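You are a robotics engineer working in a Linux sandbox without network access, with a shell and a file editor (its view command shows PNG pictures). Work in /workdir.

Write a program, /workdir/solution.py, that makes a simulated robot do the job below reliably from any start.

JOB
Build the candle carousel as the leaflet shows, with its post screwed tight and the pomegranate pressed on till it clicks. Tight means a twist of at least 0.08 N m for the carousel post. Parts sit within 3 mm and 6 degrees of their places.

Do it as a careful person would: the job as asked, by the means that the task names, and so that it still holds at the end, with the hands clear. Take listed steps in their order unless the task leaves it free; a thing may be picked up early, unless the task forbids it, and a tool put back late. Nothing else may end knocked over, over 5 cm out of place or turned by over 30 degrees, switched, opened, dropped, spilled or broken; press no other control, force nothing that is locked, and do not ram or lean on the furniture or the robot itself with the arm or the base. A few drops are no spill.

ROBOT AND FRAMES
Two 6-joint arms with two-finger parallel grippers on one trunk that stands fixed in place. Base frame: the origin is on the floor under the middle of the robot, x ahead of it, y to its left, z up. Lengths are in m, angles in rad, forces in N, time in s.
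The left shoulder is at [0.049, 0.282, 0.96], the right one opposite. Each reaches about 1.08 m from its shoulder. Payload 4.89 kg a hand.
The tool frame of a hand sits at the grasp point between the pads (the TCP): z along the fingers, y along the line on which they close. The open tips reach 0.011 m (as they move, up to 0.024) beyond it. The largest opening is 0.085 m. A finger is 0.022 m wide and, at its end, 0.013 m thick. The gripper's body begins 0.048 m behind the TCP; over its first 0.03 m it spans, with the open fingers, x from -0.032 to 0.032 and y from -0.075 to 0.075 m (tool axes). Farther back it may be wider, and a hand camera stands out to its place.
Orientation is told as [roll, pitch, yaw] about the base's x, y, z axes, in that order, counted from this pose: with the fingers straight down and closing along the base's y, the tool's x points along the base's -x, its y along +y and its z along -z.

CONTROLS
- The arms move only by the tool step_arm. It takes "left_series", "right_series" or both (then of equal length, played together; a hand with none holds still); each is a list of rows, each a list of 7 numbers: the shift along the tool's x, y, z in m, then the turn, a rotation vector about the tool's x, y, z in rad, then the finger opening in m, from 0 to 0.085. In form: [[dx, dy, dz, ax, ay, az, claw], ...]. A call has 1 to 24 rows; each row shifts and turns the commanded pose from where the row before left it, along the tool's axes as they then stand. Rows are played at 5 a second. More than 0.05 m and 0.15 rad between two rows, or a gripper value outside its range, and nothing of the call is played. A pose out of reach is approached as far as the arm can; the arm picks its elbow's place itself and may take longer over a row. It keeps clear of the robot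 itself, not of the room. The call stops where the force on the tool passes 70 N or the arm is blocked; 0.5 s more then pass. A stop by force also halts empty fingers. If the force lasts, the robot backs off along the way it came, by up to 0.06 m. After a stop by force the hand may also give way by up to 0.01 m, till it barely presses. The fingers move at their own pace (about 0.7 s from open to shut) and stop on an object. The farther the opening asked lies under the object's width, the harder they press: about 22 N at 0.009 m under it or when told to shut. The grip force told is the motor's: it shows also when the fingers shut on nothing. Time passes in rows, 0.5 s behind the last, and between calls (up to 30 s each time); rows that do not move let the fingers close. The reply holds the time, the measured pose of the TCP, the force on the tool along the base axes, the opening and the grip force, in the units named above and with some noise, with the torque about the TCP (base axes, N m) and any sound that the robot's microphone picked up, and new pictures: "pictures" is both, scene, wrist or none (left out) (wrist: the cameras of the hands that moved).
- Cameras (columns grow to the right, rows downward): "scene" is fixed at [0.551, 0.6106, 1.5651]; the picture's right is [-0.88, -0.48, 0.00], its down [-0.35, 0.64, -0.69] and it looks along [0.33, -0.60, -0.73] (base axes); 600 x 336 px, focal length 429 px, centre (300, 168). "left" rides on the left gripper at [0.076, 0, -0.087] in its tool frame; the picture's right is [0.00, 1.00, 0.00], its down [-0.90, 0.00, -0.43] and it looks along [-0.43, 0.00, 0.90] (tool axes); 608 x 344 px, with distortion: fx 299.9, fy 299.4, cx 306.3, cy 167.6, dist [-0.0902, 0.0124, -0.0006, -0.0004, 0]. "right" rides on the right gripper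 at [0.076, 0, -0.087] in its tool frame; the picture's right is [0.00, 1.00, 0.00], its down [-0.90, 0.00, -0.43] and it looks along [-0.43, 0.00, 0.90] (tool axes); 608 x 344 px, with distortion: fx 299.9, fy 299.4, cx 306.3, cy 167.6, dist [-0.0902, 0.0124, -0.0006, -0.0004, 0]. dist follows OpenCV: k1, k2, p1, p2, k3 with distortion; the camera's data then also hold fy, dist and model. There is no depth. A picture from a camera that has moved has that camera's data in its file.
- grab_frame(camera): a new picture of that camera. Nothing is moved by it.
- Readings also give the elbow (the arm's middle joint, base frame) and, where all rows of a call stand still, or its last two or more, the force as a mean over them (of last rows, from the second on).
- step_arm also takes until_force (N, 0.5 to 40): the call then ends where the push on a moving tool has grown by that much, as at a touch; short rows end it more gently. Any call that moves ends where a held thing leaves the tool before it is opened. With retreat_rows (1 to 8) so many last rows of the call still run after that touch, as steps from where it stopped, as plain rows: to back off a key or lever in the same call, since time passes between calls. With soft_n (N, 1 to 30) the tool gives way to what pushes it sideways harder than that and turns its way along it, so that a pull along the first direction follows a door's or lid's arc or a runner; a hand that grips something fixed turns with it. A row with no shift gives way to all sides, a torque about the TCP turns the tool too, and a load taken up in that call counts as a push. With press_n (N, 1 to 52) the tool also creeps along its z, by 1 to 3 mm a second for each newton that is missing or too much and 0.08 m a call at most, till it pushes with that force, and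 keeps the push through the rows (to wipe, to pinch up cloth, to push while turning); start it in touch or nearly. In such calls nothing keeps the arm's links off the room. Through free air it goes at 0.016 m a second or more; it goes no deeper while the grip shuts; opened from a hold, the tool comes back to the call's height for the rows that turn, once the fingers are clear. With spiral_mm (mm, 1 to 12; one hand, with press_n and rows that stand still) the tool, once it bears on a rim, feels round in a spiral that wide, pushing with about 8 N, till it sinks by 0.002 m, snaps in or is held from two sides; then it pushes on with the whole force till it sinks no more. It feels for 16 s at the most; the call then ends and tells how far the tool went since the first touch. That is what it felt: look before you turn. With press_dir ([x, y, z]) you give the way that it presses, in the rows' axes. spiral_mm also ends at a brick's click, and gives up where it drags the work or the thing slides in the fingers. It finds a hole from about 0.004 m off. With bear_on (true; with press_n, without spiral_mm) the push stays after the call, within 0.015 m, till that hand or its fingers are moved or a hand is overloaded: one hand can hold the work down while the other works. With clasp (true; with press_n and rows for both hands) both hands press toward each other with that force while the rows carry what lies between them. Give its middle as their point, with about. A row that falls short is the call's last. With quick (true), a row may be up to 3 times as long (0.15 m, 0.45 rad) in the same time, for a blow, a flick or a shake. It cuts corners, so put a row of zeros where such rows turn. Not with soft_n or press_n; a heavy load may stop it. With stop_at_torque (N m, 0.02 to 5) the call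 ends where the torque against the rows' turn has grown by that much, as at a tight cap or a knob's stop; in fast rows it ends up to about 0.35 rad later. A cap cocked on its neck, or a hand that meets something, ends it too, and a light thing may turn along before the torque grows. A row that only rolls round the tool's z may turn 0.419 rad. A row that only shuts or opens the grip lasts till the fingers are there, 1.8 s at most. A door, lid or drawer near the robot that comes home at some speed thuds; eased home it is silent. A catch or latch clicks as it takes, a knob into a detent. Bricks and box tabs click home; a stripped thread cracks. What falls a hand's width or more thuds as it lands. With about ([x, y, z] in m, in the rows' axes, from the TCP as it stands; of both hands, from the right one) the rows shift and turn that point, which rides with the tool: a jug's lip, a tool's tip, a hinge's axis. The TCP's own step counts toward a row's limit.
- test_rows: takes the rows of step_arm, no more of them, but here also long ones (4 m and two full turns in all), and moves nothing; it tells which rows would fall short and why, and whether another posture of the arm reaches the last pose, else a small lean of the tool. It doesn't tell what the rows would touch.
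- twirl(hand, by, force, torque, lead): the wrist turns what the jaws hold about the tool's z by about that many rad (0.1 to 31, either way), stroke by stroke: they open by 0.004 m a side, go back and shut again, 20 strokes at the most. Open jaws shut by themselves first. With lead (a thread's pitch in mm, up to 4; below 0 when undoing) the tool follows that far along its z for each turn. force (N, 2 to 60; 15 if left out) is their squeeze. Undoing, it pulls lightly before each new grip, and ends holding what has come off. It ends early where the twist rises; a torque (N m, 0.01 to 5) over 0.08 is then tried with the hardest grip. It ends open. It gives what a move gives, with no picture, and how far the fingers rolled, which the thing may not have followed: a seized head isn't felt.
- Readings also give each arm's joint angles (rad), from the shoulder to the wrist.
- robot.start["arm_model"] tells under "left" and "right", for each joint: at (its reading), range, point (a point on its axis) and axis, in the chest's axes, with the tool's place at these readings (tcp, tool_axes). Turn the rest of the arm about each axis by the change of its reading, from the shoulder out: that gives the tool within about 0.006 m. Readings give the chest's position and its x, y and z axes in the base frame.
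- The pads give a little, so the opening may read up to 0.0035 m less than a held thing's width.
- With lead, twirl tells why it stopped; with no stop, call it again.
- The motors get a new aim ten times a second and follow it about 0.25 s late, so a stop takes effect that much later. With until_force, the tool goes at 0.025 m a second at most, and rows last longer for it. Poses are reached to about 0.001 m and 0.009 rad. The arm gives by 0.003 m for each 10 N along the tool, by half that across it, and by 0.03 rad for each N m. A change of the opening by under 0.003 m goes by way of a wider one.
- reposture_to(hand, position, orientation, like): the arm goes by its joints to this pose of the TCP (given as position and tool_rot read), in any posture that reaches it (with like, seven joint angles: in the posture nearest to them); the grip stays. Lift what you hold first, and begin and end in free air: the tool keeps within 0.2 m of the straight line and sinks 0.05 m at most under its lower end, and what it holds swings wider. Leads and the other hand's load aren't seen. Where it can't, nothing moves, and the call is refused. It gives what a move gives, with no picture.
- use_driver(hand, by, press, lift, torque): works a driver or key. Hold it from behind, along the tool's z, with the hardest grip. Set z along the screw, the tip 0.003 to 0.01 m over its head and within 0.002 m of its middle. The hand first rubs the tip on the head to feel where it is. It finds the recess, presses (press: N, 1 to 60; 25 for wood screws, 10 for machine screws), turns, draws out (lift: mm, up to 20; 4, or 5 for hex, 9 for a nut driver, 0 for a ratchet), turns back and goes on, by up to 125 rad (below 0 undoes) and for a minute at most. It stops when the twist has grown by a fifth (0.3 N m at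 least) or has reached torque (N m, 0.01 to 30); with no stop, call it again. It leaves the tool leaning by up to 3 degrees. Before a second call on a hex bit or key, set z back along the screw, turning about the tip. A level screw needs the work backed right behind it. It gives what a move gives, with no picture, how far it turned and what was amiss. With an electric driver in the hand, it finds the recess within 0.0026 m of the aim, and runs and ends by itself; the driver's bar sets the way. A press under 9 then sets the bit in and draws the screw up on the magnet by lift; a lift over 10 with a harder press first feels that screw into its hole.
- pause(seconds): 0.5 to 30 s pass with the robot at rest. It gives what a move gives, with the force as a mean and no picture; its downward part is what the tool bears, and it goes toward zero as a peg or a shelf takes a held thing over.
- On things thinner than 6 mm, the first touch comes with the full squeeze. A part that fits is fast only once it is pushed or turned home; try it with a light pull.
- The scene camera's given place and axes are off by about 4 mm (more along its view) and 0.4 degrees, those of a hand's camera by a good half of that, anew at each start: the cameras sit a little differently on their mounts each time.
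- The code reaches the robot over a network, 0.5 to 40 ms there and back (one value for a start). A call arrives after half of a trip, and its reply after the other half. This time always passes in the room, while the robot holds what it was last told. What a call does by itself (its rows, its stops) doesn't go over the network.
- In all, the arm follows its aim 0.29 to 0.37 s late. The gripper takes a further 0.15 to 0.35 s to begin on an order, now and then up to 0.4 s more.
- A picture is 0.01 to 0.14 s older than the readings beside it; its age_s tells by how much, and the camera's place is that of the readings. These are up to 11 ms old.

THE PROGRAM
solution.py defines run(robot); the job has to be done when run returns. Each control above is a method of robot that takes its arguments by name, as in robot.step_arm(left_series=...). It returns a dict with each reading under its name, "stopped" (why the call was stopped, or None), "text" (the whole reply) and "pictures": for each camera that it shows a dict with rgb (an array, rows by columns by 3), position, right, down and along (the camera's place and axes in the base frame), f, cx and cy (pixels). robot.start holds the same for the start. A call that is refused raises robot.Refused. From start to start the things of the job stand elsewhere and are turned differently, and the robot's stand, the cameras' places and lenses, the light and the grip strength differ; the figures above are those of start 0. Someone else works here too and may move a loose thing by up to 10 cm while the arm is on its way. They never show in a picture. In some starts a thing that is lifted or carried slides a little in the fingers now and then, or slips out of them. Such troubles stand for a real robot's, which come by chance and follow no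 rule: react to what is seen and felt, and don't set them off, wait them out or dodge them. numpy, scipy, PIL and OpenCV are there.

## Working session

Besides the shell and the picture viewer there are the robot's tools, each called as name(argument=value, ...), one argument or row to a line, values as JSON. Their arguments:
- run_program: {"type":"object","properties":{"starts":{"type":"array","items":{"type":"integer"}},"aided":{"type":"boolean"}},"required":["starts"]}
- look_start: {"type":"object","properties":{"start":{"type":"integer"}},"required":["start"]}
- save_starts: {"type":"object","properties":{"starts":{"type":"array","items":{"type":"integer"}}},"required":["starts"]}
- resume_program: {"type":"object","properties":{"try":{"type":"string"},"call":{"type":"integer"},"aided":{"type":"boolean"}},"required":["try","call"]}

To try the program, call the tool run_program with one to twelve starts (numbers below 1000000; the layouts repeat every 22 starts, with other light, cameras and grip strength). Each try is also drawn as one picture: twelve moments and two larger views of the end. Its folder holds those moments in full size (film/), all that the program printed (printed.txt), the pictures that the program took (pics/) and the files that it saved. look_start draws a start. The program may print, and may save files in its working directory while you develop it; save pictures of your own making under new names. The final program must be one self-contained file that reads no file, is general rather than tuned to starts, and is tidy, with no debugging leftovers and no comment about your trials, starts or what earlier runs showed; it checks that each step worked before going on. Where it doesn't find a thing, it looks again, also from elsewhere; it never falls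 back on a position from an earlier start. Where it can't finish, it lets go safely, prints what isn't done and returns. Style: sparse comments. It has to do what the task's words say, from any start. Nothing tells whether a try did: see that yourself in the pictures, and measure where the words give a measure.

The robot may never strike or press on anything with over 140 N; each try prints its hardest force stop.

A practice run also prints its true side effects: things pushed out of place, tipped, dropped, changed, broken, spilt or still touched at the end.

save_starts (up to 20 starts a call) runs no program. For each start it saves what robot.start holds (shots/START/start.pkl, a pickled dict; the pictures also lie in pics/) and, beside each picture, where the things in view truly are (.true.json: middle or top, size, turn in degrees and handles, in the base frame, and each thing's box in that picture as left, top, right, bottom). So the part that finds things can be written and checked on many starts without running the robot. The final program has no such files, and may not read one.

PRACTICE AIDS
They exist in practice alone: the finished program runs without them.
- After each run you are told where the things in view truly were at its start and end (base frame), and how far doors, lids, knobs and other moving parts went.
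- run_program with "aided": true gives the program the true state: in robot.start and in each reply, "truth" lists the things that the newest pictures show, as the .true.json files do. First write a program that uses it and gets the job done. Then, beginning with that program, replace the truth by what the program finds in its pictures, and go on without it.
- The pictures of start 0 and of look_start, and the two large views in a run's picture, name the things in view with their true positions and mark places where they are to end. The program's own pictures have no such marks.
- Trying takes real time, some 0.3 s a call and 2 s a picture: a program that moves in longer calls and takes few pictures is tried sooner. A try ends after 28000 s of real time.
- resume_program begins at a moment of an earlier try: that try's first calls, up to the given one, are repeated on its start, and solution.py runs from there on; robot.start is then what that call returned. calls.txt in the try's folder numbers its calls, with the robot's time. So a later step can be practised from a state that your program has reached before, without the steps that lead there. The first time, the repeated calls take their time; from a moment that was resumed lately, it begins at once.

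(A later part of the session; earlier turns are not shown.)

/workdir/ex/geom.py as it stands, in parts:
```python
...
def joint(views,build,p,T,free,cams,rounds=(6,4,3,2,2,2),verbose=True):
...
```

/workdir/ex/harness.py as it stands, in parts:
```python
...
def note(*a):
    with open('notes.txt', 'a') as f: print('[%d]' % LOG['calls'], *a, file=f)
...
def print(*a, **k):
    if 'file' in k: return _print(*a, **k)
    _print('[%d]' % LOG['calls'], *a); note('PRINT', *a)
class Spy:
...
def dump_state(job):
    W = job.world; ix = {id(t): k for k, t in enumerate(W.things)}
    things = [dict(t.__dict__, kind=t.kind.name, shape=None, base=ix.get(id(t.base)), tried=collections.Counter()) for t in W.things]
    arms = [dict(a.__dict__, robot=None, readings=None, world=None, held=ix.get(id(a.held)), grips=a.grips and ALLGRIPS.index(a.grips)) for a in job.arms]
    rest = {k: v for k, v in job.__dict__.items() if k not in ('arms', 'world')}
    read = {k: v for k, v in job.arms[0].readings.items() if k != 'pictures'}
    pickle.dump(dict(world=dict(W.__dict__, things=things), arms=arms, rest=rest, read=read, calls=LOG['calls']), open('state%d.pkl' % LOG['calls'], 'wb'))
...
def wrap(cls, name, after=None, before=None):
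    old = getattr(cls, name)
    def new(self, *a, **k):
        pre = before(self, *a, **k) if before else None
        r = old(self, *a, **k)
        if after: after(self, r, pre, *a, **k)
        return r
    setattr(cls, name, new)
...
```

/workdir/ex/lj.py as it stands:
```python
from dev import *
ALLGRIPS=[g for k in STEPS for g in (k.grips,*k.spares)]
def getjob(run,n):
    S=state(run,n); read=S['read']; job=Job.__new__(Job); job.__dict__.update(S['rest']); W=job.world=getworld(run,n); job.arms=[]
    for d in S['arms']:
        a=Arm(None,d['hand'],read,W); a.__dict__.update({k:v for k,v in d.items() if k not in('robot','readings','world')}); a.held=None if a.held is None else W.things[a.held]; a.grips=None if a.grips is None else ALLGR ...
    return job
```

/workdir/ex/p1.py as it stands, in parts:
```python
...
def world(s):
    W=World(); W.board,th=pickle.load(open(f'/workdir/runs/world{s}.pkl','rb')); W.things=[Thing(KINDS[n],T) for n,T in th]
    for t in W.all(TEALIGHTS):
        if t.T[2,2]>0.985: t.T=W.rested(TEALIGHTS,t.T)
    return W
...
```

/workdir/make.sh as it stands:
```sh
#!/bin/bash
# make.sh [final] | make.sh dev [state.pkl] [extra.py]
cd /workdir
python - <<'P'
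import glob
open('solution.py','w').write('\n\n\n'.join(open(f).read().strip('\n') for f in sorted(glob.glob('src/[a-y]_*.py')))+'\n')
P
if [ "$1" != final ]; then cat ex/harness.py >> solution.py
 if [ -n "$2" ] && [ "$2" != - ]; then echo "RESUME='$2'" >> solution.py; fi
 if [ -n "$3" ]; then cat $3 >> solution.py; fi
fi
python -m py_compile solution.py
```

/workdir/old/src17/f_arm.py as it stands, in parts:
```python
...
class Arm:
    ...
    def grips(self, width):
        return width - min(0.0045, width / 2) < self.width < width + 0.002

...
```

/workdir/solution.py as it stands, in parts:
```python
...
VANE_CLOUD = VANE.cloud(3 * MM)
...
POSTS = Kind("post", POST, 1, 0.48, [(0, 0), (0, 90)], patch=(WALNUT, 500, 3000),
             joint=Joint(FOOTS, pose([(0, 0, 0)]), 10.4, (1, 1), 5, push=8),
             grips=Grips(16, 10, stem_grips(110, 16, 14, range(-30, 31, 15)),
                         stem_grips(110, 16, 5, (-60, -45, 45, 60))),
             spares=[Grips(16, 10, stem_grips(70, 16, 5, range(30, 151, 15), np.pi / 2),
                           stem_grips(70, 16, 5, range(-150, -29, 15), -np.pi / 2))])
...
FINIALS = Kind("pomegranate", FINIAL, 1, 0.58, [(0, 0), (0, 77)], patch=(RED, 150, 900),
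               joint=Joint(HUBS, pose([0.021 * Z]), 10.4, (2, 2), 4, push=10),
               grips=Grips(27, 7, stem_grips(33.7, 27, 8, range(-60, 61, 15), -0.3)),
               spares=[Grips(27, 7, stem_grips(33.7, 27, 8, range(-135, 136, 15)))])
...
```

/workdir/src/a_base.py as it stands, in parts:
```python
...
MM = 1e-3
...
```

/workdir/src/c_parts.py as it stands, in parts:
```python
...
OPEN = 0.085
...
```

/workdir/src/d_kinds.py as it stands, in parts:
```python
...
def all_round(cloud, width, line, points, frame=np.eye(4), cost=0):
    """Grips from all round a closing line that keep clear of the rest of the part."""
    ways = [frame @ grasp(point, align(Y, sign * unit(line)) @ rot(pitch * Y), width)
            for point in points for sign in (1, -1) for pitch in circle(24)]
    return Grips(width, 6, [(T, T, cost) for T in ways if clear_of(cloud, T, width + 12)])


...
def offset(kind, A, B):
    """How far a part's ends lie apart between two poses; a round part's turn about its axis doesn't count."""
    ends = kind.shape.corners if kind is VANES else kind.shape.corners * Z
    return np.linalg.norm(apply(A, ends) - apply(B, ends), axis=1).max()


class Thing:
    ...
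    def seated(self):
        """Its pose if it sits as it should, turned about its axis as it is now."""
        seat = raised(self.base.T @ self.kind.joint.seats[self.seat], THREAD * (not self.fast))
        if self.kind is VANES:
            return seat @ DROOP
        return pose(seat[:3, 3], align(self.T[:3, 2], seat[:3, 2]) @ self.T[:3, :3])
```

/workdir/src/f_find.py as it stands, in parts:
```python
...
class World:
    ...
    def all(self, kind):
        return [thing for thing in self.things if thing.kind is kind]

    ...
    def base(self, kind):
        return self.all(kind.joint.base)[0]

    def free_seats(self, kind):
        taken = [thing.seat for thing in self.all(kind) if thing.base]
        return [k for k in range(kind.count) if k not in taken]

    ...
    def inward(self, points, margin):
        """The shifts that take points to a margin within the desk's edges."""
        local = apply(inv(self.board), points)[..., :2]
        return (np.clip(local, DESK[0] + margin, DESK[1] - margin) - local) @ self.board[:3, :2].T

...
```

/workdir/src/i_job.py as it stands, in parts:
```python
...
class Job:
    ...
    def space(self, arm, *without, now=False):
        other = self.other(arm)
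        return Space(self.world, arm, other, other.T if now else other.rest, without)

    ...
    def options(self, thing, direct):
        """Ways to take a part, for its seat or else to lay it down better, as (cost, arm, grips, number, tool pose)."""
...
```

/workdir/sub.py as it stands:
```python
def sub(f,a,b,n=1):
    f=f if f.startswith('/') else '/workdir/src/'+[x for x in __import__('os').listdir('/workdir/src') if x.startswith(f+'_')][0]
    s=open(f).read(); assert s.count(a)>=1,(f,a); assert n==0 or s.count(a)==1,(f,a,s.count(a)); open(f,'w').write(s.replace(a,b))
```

View /workdir/v.png

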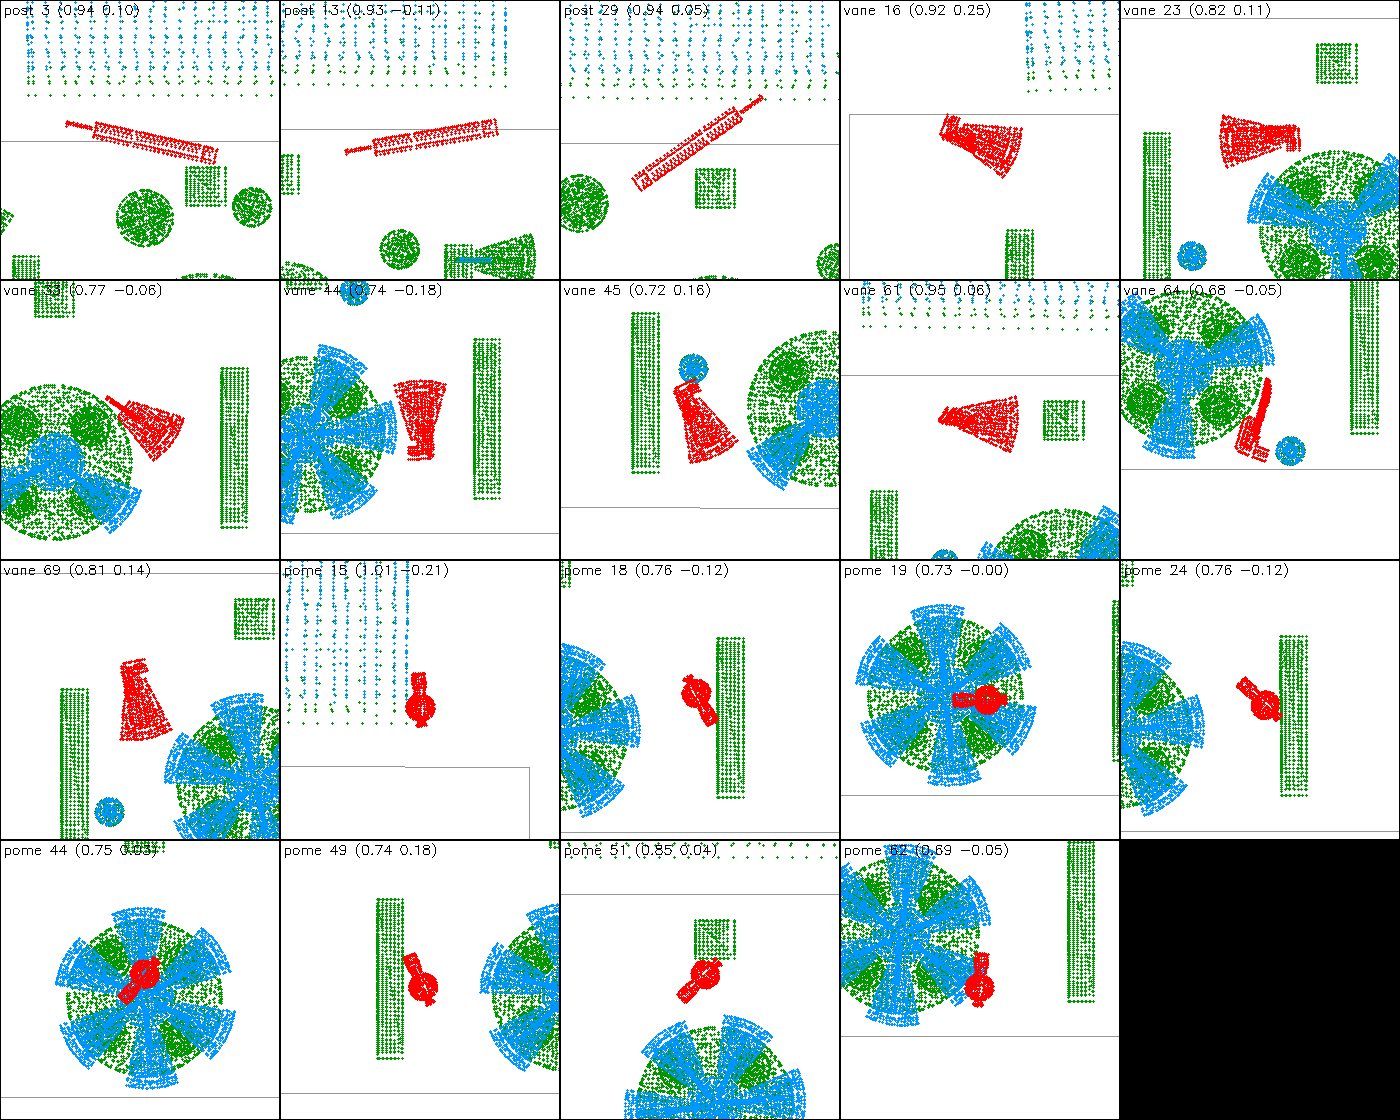

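```bash
cd /workdir/runs; for d in 019_* 02[0-3]_*; do grep -n "slipped" $d/notes.txt | while IFS= read l; do n=$(echo "$l" | sed 's/.*\[\([0-9]*\)\].*/\1/'); ln=${l%%:*}; echo "$d $(echo $l | awk '{print $4}') | $(head -$ln $d/notes.txt | grep take | tail -1 | sed 's/  */ /g' | cut -d' ' -f1,4-6) | $(grep -m1 -A0 -E "^($((n-1))|$n) .*left the tool" $d/moves.txt | sed 's/{.*} t [0-9.]*//; s/F .*stopped in//; s/(.*//') | $(tail -n +$ln $d/notes.txt | grep -m1 found | sed 's/  */ /g' | cut -d' ' -f4-9)"; done; done; ls -d 019_* 02[0-3]_* | wc -l
```

```text
019_start2 vane | [144] [0.612 0.17 0.742] |  | vane was found
019_start21 vane | [215] [0.47 0.119 0.749] | 226 step_arm right 17  [0.5737, 0.0672, 0.9291]  row 7  | [0.486 0.149 0.749] tilt 22 merit
019_start9 vane | [263] [ 0.683 -0.105 |  | [ 0.674 -0.104 0.749] tilt 27
019_start9 vane | [309] [ 0.825 -0.2 |  | [ 0.825 -0.199 0.753] tilt 5
020_start11 vane | [210] [0.878 0.396 0.743] | 217 step_arm left 24  [0.8539, 0.1954, 0.9225]  row 16  | [0.863 0.285 0.75 ] tilt 28
020_start2 vane | [161] [ 0.893 -0.068 | 170 step_arm right 18  [0.8312, -0.0089, 0.9073]  row 13  | [ 0.881 -0.028 0.749] tilt 27
021_start1 vane | [127] [0.728 0.15 0.748] | 135 step_arm right 4  [0.7071, 0.1529, 0.8217]  row 4  | [0.724 0.149 0.75 ] tilt 27
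021_start5 post | [10] [0.895 0.03 0.817] |  | [0.896 0.031 0.817] tilt 0 merit
022_start16 vane | [173] [0.767 0.238 0.749] | 182 step_arm left 18  [0.7811, 0.0459, 0.9813]  row 14  | [0.792 0.131 0.758] tilt 39 merit
022_start16 vane | [222] [0.886 0.23 0.748] | 230 step_arm left 4  [0.888, 0.2494, 0.8211]  row 4  | [0.888 0.236 0.75 ] tilt 27
022_start20 vane | [132] [0.853 0.104 0.748] | 139 step_arm left 8  [0.7381, 0.0416, 0.9612]  row 8  | [0.825 0.075 0.762] tilt 27 merit
023_start44 pomegranate | [242] [0.801 0.099 0.765] | 250 step_arm left 18  [0.8142, 0.1122, 0.9205]  row 10  | [0.818 0.063 0.751] tilt 77 merit
023_start47 vane | [220] [ 0.841 -0.336 |  | [ 0.849 -0.358 0.74 ] tilt
35
```

```bash
cd /workdir; python - <<'E'
from sub import sub
sub('d','''                     all_round(VANE_CLOUD, 11.9, X, [(17.95, 0, -8)], cost=1)])''','''                     all_round(VANE_CLOUD, 11.9, X, [(17.95, 0, -8)], cost=1),
                     all_round(VANE_CLOUD, 78, X, [(51, 0, 4.6)], cost=2)])''')
sub('d','''self.width, self.opening = width * MM, (width + 2 * margin) * MM''','''self.width, self.opening = width * MM, min((width + 2 * margin) * MM, OPEN)''')
sub('f','''    def exposed(self, thing, view):''','''    def claim(self, thing):
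        """Notes a loose part as seated if it lies in one of its seats already; tells whether it does."""
        kind, trial = thing.kind, copy.copy(thing)
        trial.base, trial.fast = self.base(kind), kind is not POSTS
        for number in self.free_seats(kind):
            trial.seat = number
            if offset(kind, trial.seated(), thing.T) < 0.7 * kind.joint.slack:
                thing.base, thing.seat, thing.fast = trial.base, number, trial.fast
        return thing.base is not None

    def exposed(self, thing, view):''')
sub('i','''        loose.sort(key''','''        pressed = kind is not FINIALS or any("snap" in arm.heard for arm in self.arms)
        if pressed and any(map(self.world.claim, loose)):
            return
        loose.sort(key''')
E
cat > ex/drop.py <<'E'
# practice only: lets go of parts on their way, to exercise the picking up afterwards
PATIENCE = 60
DROP = dict(rng=None, at=None, count=collections.Counter())
QUOTA = {'post': 2, 'tealight': 2, 'hub': 2, 'vane': 4, 'pomegranate': 3}
def _arm_drop(space, rows, pre):
    arm = space.arm; name = arm.held.kind.name
    if DROP['rng'] is None: DROP['rng'] = np.random.default_rng(int(1e7 * abs(arm.camera[0, 3])))
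    rng = DROP['rng']; DROP['at'] = None
    if arm.grips is arm.held.kind.grips and DROP['count'][name] < QUOTA[name] and rng.uniform() < 0.75 and not arm.world.inward(arm.held.centre, 0.06).any():
        DROP['at'], DROP['arm'] = int(rng.integers(2, 15)), arm
wrap(Space, 'lift', after=_arm_drop)
_get = Spy.__getattr__
def _getattr(s, name):
    call = _get(s, name)
    def dropping(**k):
        arm = DROP.get('arm'); key = arm and arm.hand + '_series'
        if DROP['at'] is None or key not in k: return call(**k)
        if 'until_force' in k or not arm.held: DROP['at'] = None; return call(**k)
        rows, at = k[key], DROP['at']
        if at >= len(rows): DROP['at'] -= len(rows); return call(**k)
        DROP['at'] = None; DROP['count'][arm.held.kind.name] += 1
        r = call(**{key: rows[:at] + [r[:6] + [min(arm.grips.width + 0.012, OPEN)] for r in rows[at:at + 3]]})
        note('LET GO', arm.held.kind.name, r[arm.hand + '_position'])
        r = dict(call(**{key: [[0.0] * 6 + [rows[0][6]]] * 3})); r['stopped'] = 'the held thing left the tool'
        return r
    return dropping if name == 'step_arm' else call
Spy.__getattr__ = _getattr
wrap(World, 'claim', after=lambda w, r, pre, t: r and note('claimed', t.kind.name))
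E
./make.sh dev - ex/drop.py; cd ex; timeout 500 python mc.py 70 vane; python - <<'E'
from mc import *
job=getjob('023_start44',252); t=job.world.all(FINIALS)[0]; print(t.centre,[(round(o[0],1),o[1].hand,round(o[2].width*1e3),round(o[2].opening*1e3)) for o in job.options(t,False)[:6]])
E
```

```text
vane {'direct': 28, 'spare': 38, 'none': 4} 1.0s each 33:r96 z-3 tilt4; 45:r126 z-5 tilt135; 61:r187 z-5 tilt150; 64:r91 z-1 tilt104
[0.818 0.063 0.751] [(np.float64(5.8), 'left', 53, 65), (np.float64(7.1), 'left', 53, 65), (np.float64(9.8), 'left', 53, 59)]
```

```bash
cd /workdir; ./make.sh dev /workdir/runs/023_start44/state252.pkl; tail -1 solution.py
```

```text
RESUME='/workdir/runs/023_start44/state252.pkl'
```

resume_program(
  try="023_start44",
  call=252,
)

```text
start 44: the program crashed; ended at 721 s after 0 calls; force stops 0; side effects: carousel vane5 on the floor; picture: runs/024_start44/film.png
truly, at the start (base frame, m): red tealight middle [0.936, 0.156, 0.751], turned 103.0 degrees; red tealight middle [0.881, 0.261, 0.751], turned 13.0 degrees; red tealight middle [0.883, -0.153, 0.751], turned 9.0 degrees; red tealight middle [0.843, -0.327, 0.751], turned 16.0 degrees; slotted wooden hub middle [0.908, 0.068, 0.748], turned 21.0 degrees; melon vane middle [0.708, 0.122, 0.748], turned -76.0 degrees; melon vane middle [0.748, 0.231, 0.748], turned -46.0 degrees; melon vane middle [1.035, 0.288, 0.739], turned 114.0 degrees; melon vane middle [0.967, -0.292, 0.743], turned 172.0 degrees; melon vane middle [0.743, -0.346, 0.748], turned 21.0 degrees; melon vane middle [0.965, -0.212, 0.743], turned 169.0 degrees; carousel post middle [0.945, -0.02, 0.817], turned 0.0 degrees; pomegranate finial middle [0.801, 0.099, 0.765], turned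 -85.0 degrees; marble carousel foot middle [0.78, -0.02, 0.753], turned -90.0 degrees; carousel board middle [0.835, -0.02, 0.746], turned -90.0 degrees
truly, at the end (base frame, m): red tealight middle [0.744, 0.017, 0.769], turned 121.0 degrees; red tealight middle [0.813, 0.014, 0.772], turned -79.0 degrees; red tealight middle [0.742, -0.055, 0.769], turned -17.0 degrees; red tealight middle [0.815, -0.058, 0.769], turned 99.0 degrees; slotted wooden hub middle [0.779, -0.02, 0.892], turned 15.0 degrees; melon vane middle [0.743, 0.017, 0.902], turned 135.0 degrees; melon vane middle [0.74, -0.123, 0.752], turned -173.0 degrees; melon vane middle [1.035, 0.288, 0.739], turned 114.0 degrees; melon vane middle [0.966, -0.292, 0.743], turned 172.0 degrees; melon vane middle [0.743, -0.346, 0.748], turned 21.0 degrees; melon vane middle [0.338, 0.179, 0.009], turned 16.0 degrees; carousel post middle [0.779, -0.02, 0.835], turned -7.0 degrees; pomegranate finial middle [0.801, 0.098, 0.765], turned -76.0 degrees; marble carousel foot middle [0.779, -0.02, 0.753], turned -91.0 degrees; carousel board middle [0.835, -0.02, 0.746], turned -90.0 degrees; carousel leaflet middle [1.129, -0.031, 0.863], turned -91.0 degrees
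Traceback (most recent call last):
  File "solution.py", line 1891, in run
    try: _run(robot)
         ~~~~^^^^^^^
  File "solution.py", line 1797, in run
    job.build()
    ~~~~~~~~~^^
  File "solution.py", line 1771, in build
    if self.step():
       ~~~~~~~~~^^
  File "solution.py", line 1855, in new
    pre = before(self, *a, **k) if before else None
          ~~~~~~^^^^^^^^^^^^^^^
  File "solution.py", line 1864, in <lambda>
    wrap(Job, 'step', before=lambda j: dump_state(j))
                                       ~~~~~~~~~~^^^
  File "solution.py", line 1839, in dump_state
    pickle.dump(dict(world=dict(W.__dict__, things=things), arms=arms, rest=rest, read=read, calls=LOG['calls']), open('state%d.pkl' % LOG['calls'], 'wb'))
    ~~~~~~~~~~~^^^^^^^^^^^^^^^^^^^^^^^^^^^^^^^^^^^^^^^^^^^^^^^^^^^^^^^^^^^^^^^^^^^^^^^^^^^^^^^^^^^^^^^^^^^^^^^^^^^^^^^^^^^^^^^^^^^^^^^^^^^^^^^^^^^^^^^^^^^^
AttributeError: Can't get local object 'run.<locals>.<lambda>'

During handling of the above exception, another exception occurred:

Traceback (most recent call last):
  File "solution.py", line 1894, in run
    pickle.dump(LOG['events'], open('events.pkl', 'wb')); dump_state(job)
                                                          ~~~~~~~~~~^^^^^
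  File "solution.py", line 1839, in dump_state
    pickle.dump(dict(world=dict(W.__dict__, things=things), arms=arms, rest=rest, read=read, calls=LOG['calls']), open('state%d.pkl' % LOG['calls'], 'wb'))
    ~~~~~~~~~~~^^^^^^^^^^^^^^^^^^^^^^^^^^^^^^^^^^^^^^^^^^^^^^^^^^^^^^^^^^^^^^^^^^^^^^^^^^^^^^^^^^^^^^^^^^^^^^^^^^^^^^^^^^^^^^^^^^^^^^^^^^^^^^^^^^^^^^^^^^^^
AttributeError: Can't get local object 'run.<locals>.<lambda>'
```

```bash
cd /workdir; sed -i "s/rest = {k: v for k, v in job.__dict__.items() if k not in ('arms', 'world')}/rest = {}/" ex/harness.py; ./make.sh dev - ex/drop.py
```

```text
(no output)
```

run_program(
  starts=[0,1,3,10],
)

```text
start 0: the program ran to its end; ended at 2356 s after 1028 calls; force stops 0; side effects: none; picture: runs/025_start0/film.png
truly, at the start (base frame, m): red tealight middle [0.936, 0.156, 0.751], turned 103.0 degrees; red tealight middle [0.881, 0.261, 0.751], turned 13.0 degrees; red tealight middle [0.883, -0.153, 0.751], turned 9.0 degrees; red tealight middle [0.843, -0.327, 0.751], turned 16.0 degrees; slotted wooden hub middle [0.908, 0.068, 0.748], turned 21.0 degrees; melon vane middle [0.708, 0.122, 0.748], turned -76.0 degrees; melon vane middle [0.748, 0.231, 0.748], turned -46.0 degrees; melon vane middle [1.035, 0.288, 0.739], turned 114.0 degrees; melon vane middle [0.967, -0.292, 0.743], turned 172.0 degrees; melon vane middle [0.743, -0.346, 0.748], turned 21.0 degrees; melon vane middle [0.965, -0.212, 0.743], turned 169.0 degrees; carousel post middle [0.945, -0.02, 0.817], turned 0.0 degrees; pomegranate finial middle [0.801, 0.099, 0.765], turned -85.0 degrees
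truly, at the end (base frame, m): red tealight middle [0.936, 0.156, 0.751], turned 103.0 degrees; red tealight middle [0.82, 0.264, 0.751], turned 14.0 degrees; red tealight middle [0.883, -0.153, 0.751], turned 9.0 degrees; red tealight middle [0.843, -0.327, 0.751], turned 16.0 degrees; slotted wooden hub middle [0.908, 0.068, 0.748], turned 21.0 degrees; melon vane middle [0.708, 0.122, 0.748], turned -76.0 degrees; melon vane middle [0.747, 0.231, 0.748], turned -45.0 degrees; melon vane middle [1.035, 0.288, 0.739], turned 114.0 degrees; melon vane middle [0.966, -0.292, 0.743], turned 171.0 degrees; melon vane middle [0.743, -0.346, 0.748], turned 21.0 degrees; melon vane middle [0.965, -0.212, 0.743], turned 169.0 degrees; carousel post middle [0.918, 0.244, 0.747], turned 135.0 degrees; pomegranate finial middle [0.801, 0.099, 0.765], turned -85.0 degrees
[22] a post slipped out of the fingers
[196] the fingers met something on their way to a post
[1028] Not done: post, tealight, hub, vane, pomegranate.
[1028] cpu 357 s, time 2355.5

start 1: the program ran to its end; ended at 2300 s after 1059 calls; force stops 0; side effects: none; picture: runs/025_start1/film.png
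truly, at the start (base frame, m): red tealight middle [0.902, 0.375, 0.751], turned -27.0 degrees; red tealight middle [0.837, 0.339, 0.751], turned 58.0 degrees; red tealight middle [0.668, -0.226, 0.751], turned 129.0 degrees; red tealight middle [0.753, -0.099, 0.751], turned 67.0 degrees; slotted wooden hub middle [0.914, 0.132, 0.748], turned -85.0 degrees; melon vane middle [0.921, 0.214, 0.745], turned -2.0 degrees; melon vane middle [0.728, 0.149, 0.748], turned -2.0 degrees; melon vane middle [0.81, 0.246, 0.759], turned 90.0 degrees; melon vane middle [0.642, -0.112, 0.755], turned -62.0 degrees; melon vane middle [0.745, -0.186, 0.759], turned -90.0 degrees; melon vane middle [0.775, -0.292, 0.748], turned -23.0 degrees; carousel post middle [0.895, 0.03, 0.817], turned 0.0 degrees; pomegranate finial middle [0.899, -0.141, 0.765], turned 80.0 degrees; marble carousel foot middle [0.73, 0.03, 0.753], turned -90.0 degrees; carousel board middle [0.785, 0.03, 0.746], turned -90.0 degrees
truly, at the end (base frame, m): red tealight middle [0.902, 0.375, 0.751], turned -27.0 degrees; red tealight middle [0.837, 0.339, 0.751], turned 59.0 degrees; red tealight middle [0.668, -0.226, 0.751], turned 129.0 degrees; red tealight middle [0.753, -0.099, 0.751], turned 67.0 degrees; slotted wooden hub middle [0.914, 0.132, 0.748], turned -85.0 degrees; melon vane middle [0.923, 0.214, 0.745], turned -3.0 degrees; melon vane middle [0.728, 0.149, 0.748], turned -2.0 degrees; melon vane middle [0.81, 0.246, 0.759], turned 90.0 degrees; melon vane middle [0.642, -0.112, 0.755], turned -63.0 degrees; melon vane middle [0.745, -0.186, 0.759], turned -90.0 degrees; melon vane middle [0.775, -0.292, 0.748], turned -23.0 degrees; carousel post middle [0.868, -0.23, 0.747],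 turned -90.0 degrees; pomegranate finial middle [0.899, -0.141, 0.765], turned 80.0 degrees
[24] a post slipped out of the fingers
[984] a post slipped out of the fingers
[995] a post slipped out of the fingers
[1059] Not done: post, tealight, hub, vane, pomegranate.
[1059] cpu 328 s, time 2300.3

start 3: the program ran to its end; ended at 2225 s after 998 calls; force stops 0; side effects: none; picture: runs/025_start3/film.png
truly, at the start (base frame, m): red tealight middle [0.711, 0.162, 0.751], turned 103.0 degrees; red tealight middle [0.787, 0.178, 0.751], turned -37.0 degrees; red tealight middle [0.808, -0.118, 0.751], turned 27.0 degrees; red tealight middle [0.834, -0.212, 0.751], turned -154.0 degrees; slotted wooden hub middle [0.893, -0.046, 0.748], turned 110.0 degrees; melon vane middle [0.678, 0.348, 0.748], turned -57.0 degrees; melon vane middle [0.791, 0.281, 0.748], turned 148.0 degrees; melon vane middle [0.917, 0.346, 0.746], turned -7.0 degrees; melon vane middle [0.637, -0.151, 0.748], turned -103.0 degrees; melon vane middle [0.913, -0.25, 0.743], turned 174.0 degrees; melon vane middle [0.842, -0.336, 0.743], turned 125.0 degrees; carousel post middle [0.895, 0.03, 0.817], turned 0.0 degrees; pomegranate finial middle [0.775, -0.173, 0.765], turned -97.0 degrees; marble carousel foot middle [0.73, 0.03, 0.753], turned -90.0 degrees; carousel board middle [0.785, 0.03, 0.746], turned -90.0 degrees
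truly, at the end (base frame, m): red tealight middle [0.711, 0.162, 0.751], turned 103.0 degrees; red tealight middle [0.787, 0.178, 0.751], turned -37.0 degrees; red tealight middle [0.808, -0.118, 0.751], turned 27.0 degrees; red tealight middle [0.834, -0.212, 0.751], turned -154.0 degrees; slotted wooden hub middle [0.893, -0.046, 0.748], turned 110.0 degrees; melon vane middle [0.678, 0.348, 0.748], turned -57.0 degrees; melon vane middle [0.791, 0.281, 0.748], turned 147.0 degrees; melon vane middle [0.919, 0.347, 0.746], turned -7.0 degrees; melon vane middle [0.636, -0.151, 0.748], turned -106.0 degrees; melon vane middle [0.913, -0.25, 0.743], turned 173.0 degrees; melon vane middle [0.841, -0.336, 0.743], turned 125.0 degrees; carousel post middle [0.87, 0.146, 0.747], turned -90.0 degrees; pomegranate finial middle [0.775, -0.173, 0.765], turned -97.0 degrees
[20] a post slipped out of the fingers
[998] Not done: post, tealight, hub, vane, pomegranate.
[998] cpu 346 s, time 2225.1

start 10: the program ran to its end; ended at 915 s after 320 calls; force stops 0; side effects: none; picture: runs/025_start10/film.png
truly, at the start (base frame, m): red tealight middle [0.725, 0.336, 0.751], turned 46.0 degrees; red tealight middle [0.664, 0.32, 0.751], turned 92.0 degrees; red tealight middle [0.996, -0.199, 0.742], turned 15.0 degrees; red tealight middle [0.926, -0.176, 0.751], turned 52.0 degrees; slotted wooden hub middle [0.68, 0.155, 0.748], turned 15.0 degrees; melon vane middle [0.68, 0.246, 0.759], turned 90.0 degrees; melon vane middle [0.909, 0.296, 0.748], turned 164.0 degrees; melon vane middle [0.81, 0.246, 0.759], turned 90.0 degrees; melon vane middle [0.639, -0.185, 0.747], turned 98.0 degrees; melon vane middle [0.703, -0.299, 0.743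], turned 103.0 degrees; melon vane middle [0.808, -0.114, 0.748], turned 132.0 degrees; carousel post middle [0.895, 0.03, 0.817], turned 0.0 degrees; pomegranate finial middle [0.868, -0.273, 0.765], turned -84.0 degrees; marble carousel foot middle [0.73, 0.03, 0.753], turned -90.0 degrees; carousel board middle [0.785, 0.03, 0.746], turned -90.0 degrees
truly, at the end (base frame, m): red tealight middle [0.766, -0.005, 0.769], turned 39.0 degrees; red tealight middle [0.765, 0.066, 0.769], turned -158.0 degrees; red tealight middle [0.694, -0.005, 0.769], turned 31.0 degrees; red tealight middle [0.694, 0.066, 0.769], turned 59.0 degrees; slotted wooden hub middle [0.729, 0.03, 0.891], turned 7.0 degrees; melon vane middle [0.75, 0.077, 0.903], turned 67.0 degrees; melon vane middle [0.699, 0.072, 0.903], turned 127.0 degrees; melon vane middle [0.759, -0.011, 0.903], turned -53.0 degrees; melon vane middle [0.709, -0.017, 0.903], turned -113.0 degrees; melon vane middle [0.78, 0.035, 0.903], turned 6.0 degrees; melon vane middle [0.678, 0.025, 0.903], turned -173.0 degrees; carousel post middle [0.73, 0.03, 0.835], turned 0.0 degrees; pomegranate finial middle [0.73, 0.03, 0.929], turned -61.0 degrees
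[60] a tealight slipped out of the fingers
[70] a tealight slipped out of the fingers
[159] a vane slipped out of the fingers
[170] a vane slipped out of the fingers
[181] a vane slipped out of the fingers
[226] a vane slipped out of the fingers
[320] The carousel is built.
[320] cpu 161 s, time 914.5
```

```bash
cd /workdir; ls; cat ex/n.sh; cat ex/drop.py; wc -l src/*; ls -d tries/* 2>/dev/null | tail -20
```

```text
__pycache__
ex
make.sh
mont.py
old
pics
runs
shots
solution.py
src
start0
sub.py
top.txt
truth.py
v.png
v2.png
#!/bin/bash
# n.sh run [pattern] : compact notes
grep -h -E "${2:-.}" /workdir/runs/$1/notes.txt | sed 's/  */ /g; s/\[ /[/g; s/-0\. /0 /g; s/-0\.\]/0]/g' | cut -c1-${3:-120}
# practice only: lets go of parts on their way, to exercise the picking up afterwards
PATIENCE = 60
DROP = dict(rng=None, at=None, count=collections.Counter())
QUOTA = {'post': 2, 'tealight': 2, 'hub': 2, 'vane': 4, 'pomegranate': 3}
def _arm_drop(space, rows, pre):
    arm = space.arm; name = arm.held.kind.name
    if DROP['rng'] is None: DROP['rng'] = np.random.default_rng(int(1e7 * abs(arm.camera[0, 3])))
    rng = DROP['rng']; DROP['at'] = None
    if arm.grips is arm.held.kind.grips and DROP['count'][name] < QUOTA[name] and rng.uniform() < 0.75 and not arm.world.inward(arm.held.centre, 0.06).any():
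        DROP['at'], DROP['arm'] = int(rng.integers(2, 15)), arm
wrap(Space, 'lift', after=_arm_drop)
_get = Spy.__getattr__
def _getattr(s, name):
    call = _get(s, name)
    def dropping(**k):
        arm = DROP.get('arm'); key = arm and arm.hand + '_series'
        if DROP['at'] is None or key not in k: return call(**k)
        if 'until_force' in k or not arm.held: DROP['at'] = None; return call(**k)
        rows, at = k[key], DROP['at']
        if at >= len(rows): DROP['at'] -= len(rows); return call(**k)
        DROP['at'] = None; DROP['count'][arm.held.kind.name] += 1
        r = call(**{key: rows[:at] + [r[:6] + [min(arm.grips.width + 0.012, OPEN)] for r in rows[at:at + 3]]})
        note('LET GO', arm.held.kind.name, r[arm.hand + '_position'])
        r = dict(call(**{key: [[0.0] * 6 + [rows[0][6]]] * 3})); r['stopped'] = 'the held thing left the tool'
        return r
    return dropping if name == 'step_arm' else call
Spy.__getattr__ = _getattr
wrap(World, 'claim', after=lambda w, r, pre, t: r and note('claimed', t.kind.name))
  109 src/a_base.py
  131 src/b_shape.py
   64 src/c_parts.py
  184 src/d_kinds.py
  197 src/e_vision.py
  354 src/f_find.py
  194 src/g_arm.py
  167 src/h_plan.py
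  400 src/i_job.py
 1800 total
```

```bash
cd /workdir; cat src/h_plan.py
```

```text
# ---------------------------------------------------------------- planning

STEEPEST = 1.13
DROP_MARGIN = 0.024
PACE = np.array([16, 16, 12, 7, 7, 7])


class Space:
    """The room round one arm as it is now, with some things left out."""

    def __init__(self, world, arm, other, other_pose, without=()):
        self.world, self.arm = world, arm
        clouds = [apply(t.T, t.kind.cloud) for t in world.things if t not in without and t.held is None]
        self.tree = cKDTree(np.vstack([apply(world.board, FIXTURE_CLOUD), *clouds]))
        T, balls = other.skeleton(other.joints(other_pose)[0])
        self.other = np.vstack([balls, apply(T, np.outer((0, -0.08, -0.16), Z))])

    def room_gap(self, points):
        local = apply(inv(self.world.board), points)
        walls = np.minimum(DESK[1, 0] - local[..., 0], local[..., 1] - DESK[0, 1]) - 0.01
        return np.minimum(points[..., 2] - self.world.floor(points) - self.world.unknown_height, walls).min(-1)

    def clearance(self, T, claw, load=None, cap=0.02):
        """Free distance round hand, arm and load at each pose; below 0 where it touches or can't reach."""
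        q, room = self.arm.joints(T)
        bodies = [(gripper(round(claw / MM)), T)] + ([(load[0], T @ load[1])] if load else [])
        balls = self.arm.skeleton(q)[1]
        own = np.concatenate([balls, apply(T, np.outer((0, -0.08, -0.16), Z))], 1)
        least = np.min([np.where(room > 0, cap, -1), self.room_gap(balls) - LINK_RADIUS,
                        self.tree.query(balls, distance_upper_bound=0.1)[0].min(1) - LINK_RADIUS - 0.005,
                        np.linalg.norm(own[:, :, None] - self.other, axis=-1).min((1, 2)) - 0.19,
                        *(self.room_gap(apply(P, shape.corners)) for shape, P in bodies)], axis=0)
        for shape, P in bodies:
            alive = least > -0.005
            least[alive] = np.minimum(least[alive], shape.clearance(P[alive], self.tree, cap))
        return least

    def leg(self, a, b, fine=1):
        """Poses along the straight way between two sets of joint angles."""
        T = self.arm.skeleton(np.linspace(a, b, 9))[0]
        steps = np.array([gap(A, B) for A, B in zip(T, T[1:])]) / (0.046, 0.14)
        return self.arm.skeleton(np.linspace(a, b, fine * (int(8 * steps.max()) + 1) + 1))[0][1:]

    def stations(self, T):
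        """Poses round a pose by way of which it may be reached or left."""
        inward = unit((self.arm.base - T[:3, 3]) * (1, 1, 0))
        shifts = [up * Z + back * inward for up in (0.04, 0.09, 0.15, 0.22, 0.29) for back in (0, 0.07, 0.16)]
        shifts += [up * Z + 0.07 * side for up in (0, 0.17) for side in heading(circle(8))]
        poses = pose([-0.06 * T[:3, 2], *shifts]) @ T
        return poses[poses[:, 2, 3] < 1.14]

    def route(self, goal, claw, load, margin):
        """Rows of poses from the arm's aim to the goal that keep a margin from everything, or None."""
        ends = np.array([self.arm.aim, goal])
        slack, (first, last) = self.clearance(ends, claw, load), self.arm.joints(ends)[0]
        vias = np.vstack([self.stations(T) for T in ends])
        swing, *_, roll = (first + last) / 2
        nodes = np.vstack([first, last, self.arm.joints(vias[self.clearance(vias, claw, load) > margin])[0],
                           (swing, 0.25, 1.55, 0, 0, roll), (swing, -0.2, 1.9, 0, 0, roll)])
        astray = self.world.inward(self.arm.skeleton(nodes)[0][:, :3, 3], 0.09) * bool(load)
        effort = np.linalg.norm((nodes[:, None] - nodes) * PACE, axis=-1) + 1 + 200 * np.linalg.norm(astray, axis=1)

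        @functools.lru_cache(None)
        def free(a, b):
            T = self.leg(nodes[a], nodes[b], 3)
            away = np.linalg.norm(T[:, None, :3, 3] - ends[:, :3, 3], axis=-1)
            need = np.minimum((np.minimum(slack, 0.8 * slack) - 0.001 + 0.25 * away).min(1), margin)
            return all((self.clearance(T[k::3], claw, load) > need[k::3]).all() for k in (2, 0, 1))

        for _ in range(250):
            previous, path = dijkstra(effort, indices=0, return_predecessors=True)[1], [1]
            while path[0] > 0:
                path.insert(0, previous[path[0]])
            if path[0] < 0:
                break
            steps = list(zip(path, path[1:]))
            blocked = next((step for step in steps if not free(*step)), None)
            if not blocked:
                legs = [self.leg(nodes[a], nodes[b]) for a, b in steps]
                return [T for leg in legs for T in (*leg, leg[-1])][:-1]
            effort[blocked] = np.inf
        return None

    def lift(self):
        """Rows that take a part just gripped clear of its neighbours and away from the desk's edge."""
        arm = self.arm
        inward = self.world.inward(arm.held.centre, 0.08)
        for shift in (inward, inward / 2, 0 * Z, -0.03 * (arm.aim[:3, 2] + Z)):
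            rows = pose(np.linspace(0.012 * Z, shift + 0.03 * Z, 4)) @ arm.aim
            if self.clearance(rows, arm.width, arm.load).min() > 0.004:
                break
        return list(rows)

    def viewpoints(self, point, distance, used):
        """Tool poses from which the hand's camera has a clear and new sight of a point, handiest first."""
        R = np.array([rot(yaw * Z) @ DOWN @ rot(pitch * Y) for yaw in circle(12) for pitch in (0.3, 0, -0.3, -0.6)])
        sight = R @ CAMERA[:3, :3] @ unit((0, -0.2, 1))
        T = pose(point - distance * sight - R @ CAMERA[:3, 3], R)
        q, room = self.arm.joints(T)
        cover = self.world.cover(self.arm.held)[1:]
        cost = np.abs(q - self.arm.joints(self.arm.aim)[0]).max(1) + 3 * (1 + sight[:, 2]) - np.minimum(room, 1)
        for k in np.argsort(cost):
            eye = point - distance * sight[k]
            if any(np.linalg.norm(eye - view.eye) < 0.3 * distance for view in used):
                continue
            reaches = (shape.cast(apply(inv(P), eye), sight[k:k + 1] @ P[:3, :3])[0][0] for shape, P in cover)
            if self.clearance(T[k:k + 1], self.arm.claw, self.arm.load)[0] > 0.019 and min(reaches) >= distance - 0.04:
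                yield T[k]

    def rate(self, tools, paths, claw, load=None):
        """For each stack of equally good tool poses, the least cost of working at one, and that pose."""
        T = tools.reshape(-1, 4, 4)
        paths = [T, *paths(T)]
        room = np.min([self.arm.joints(P)[1] for P in paths], axis=0)
        least = np.where(room > 0.1, 0.015, 0)
        for P in paths:
            alive = least > 0.0015
            least[alive] = np.minimum(least[alive], self.clearance(P[alive], claw, load, 0.015))
        cost = 2 * (1 - np.minimum(room, 1)) ** 2 + 0.5 * (1 + T[:, 2, 2]) + 0.05 * np.abs(self.arm.joints(T)[0][:, 5])
        cost = np.where(least > 0.0015, cost + 0.012 / np.maximum(least, 1e-4) - 0.8, np.inf).reshape(tools.shape[:-2])
        return cost.min(-1), np.take_along_axis(tools, cost.argmin(-1)[..., None, None, None], -3)[..., 0, :, :]

    def rate_picks(self, thing, grips):
        """Costs and tool poses of taking a part with each grip."""
        def paths(tools):
            lifted = pose(way_out(thing)) @ tools
            return backed(tools, 0.015), backed(tools, 0.035), backed(tools, HOVER), lifted, backed(lifted, 0.03)

        cost, tools = self.rate(spun(thing.kind, thing.T[None]) @ grips.before[:, None], paths, grips.opening)
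        askew = np.abs(grips.before - grips.after).max((1, 2)) > 1e-6
        return np.where(askew & (thing.T[2, 1] > -0.2), np.inf, cost + grips.cost), tools

    def rate_seats(self, kind, holds):
        """Costs and tool poses, by hold and free seat, of putting a part in; a hold is the tool in the part's frame."""
        def paths(tools):
            return raised(tools, depth), raised(tools, depth + 0.03), backed(tools, 0.02), backed(tools, HOVER)

        seats, depth = self.world.base(kind).T @ kind.joint.seats[self.world.free_seats(kind)], kind.joint.depth
        first, index = np.unique(holds.round(9), axis=0, return_index=True, return_inverse=True)[1:]
        cost, tools = self.rate(spun(kind, seats) @ holds[first, None, None], paths, kind.grips.width + 0.006)
        return cost[index.ravel()], tools[index.ravel()]

    def resting_place(self):
        """A tool pose just over a free spot of the mat, with the load as nearly in a handy rest as can be; or None."""
        thing, claw = self.arm.held, self.arm.grips.width + DROP_MARGIN
        spots = apply(self.world.board, grid((0, 0, 0), (0.09, 0.29), 0.029).reshape(-1, 3))
        free = np.minimum(self.tree.query(spots + 0.01 * Z)[0], 0.09)
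        spots = spots[np.argsort(0.1 * np.linalg.norm(spots - self.arm.base, axis=1) - free)[:12]]
        body = np.vstack([apply(thing.held, thing.shape.corners), gripper(round(claw / MM)).corners])
        rests = np.vstack(spun(thing.kind, pose(R=thing.kind.rests)) @ inv(thing.held))
        R = rests[rests[:, 2, 2].argmin(), :3, :3]
        for lean in np.linspace(STEEPEST, 0.4, 5):
            leaning = rot(unit(np.cross(Z, R[:, 2])) * max(between(R[:, 2], -Z) - lean, 0)) @ R
            shift = -leaning @ apply(thing.held, thing.shape.centre)
            shift[2] = 0.008 - (body @ leaning[2]).min()
            tools = pose(spots[:, None], rot(circle(24)[:, None] * Z)) @ pose(shift, leaning)
            cost, tools = self.rate(tools, lambda T: (raised(T, 0.04), backed(T, HOVER)), claw, self.arm.load)
            if cost.min() < np.inf:
                return tools[(cost + 0.05 * np.arange(len(cost))).argmin()]
        return None


def way_out(thing):
    """The shift that frees a part from where it lies."""
    lift = 0.032 if thing.kind is POSTS else thing.kind.joint.depth + 0.003
    return lift * thing.T[:3, 2] if thing.T[2, 2] > 0.98 else 0.008 * Z
```

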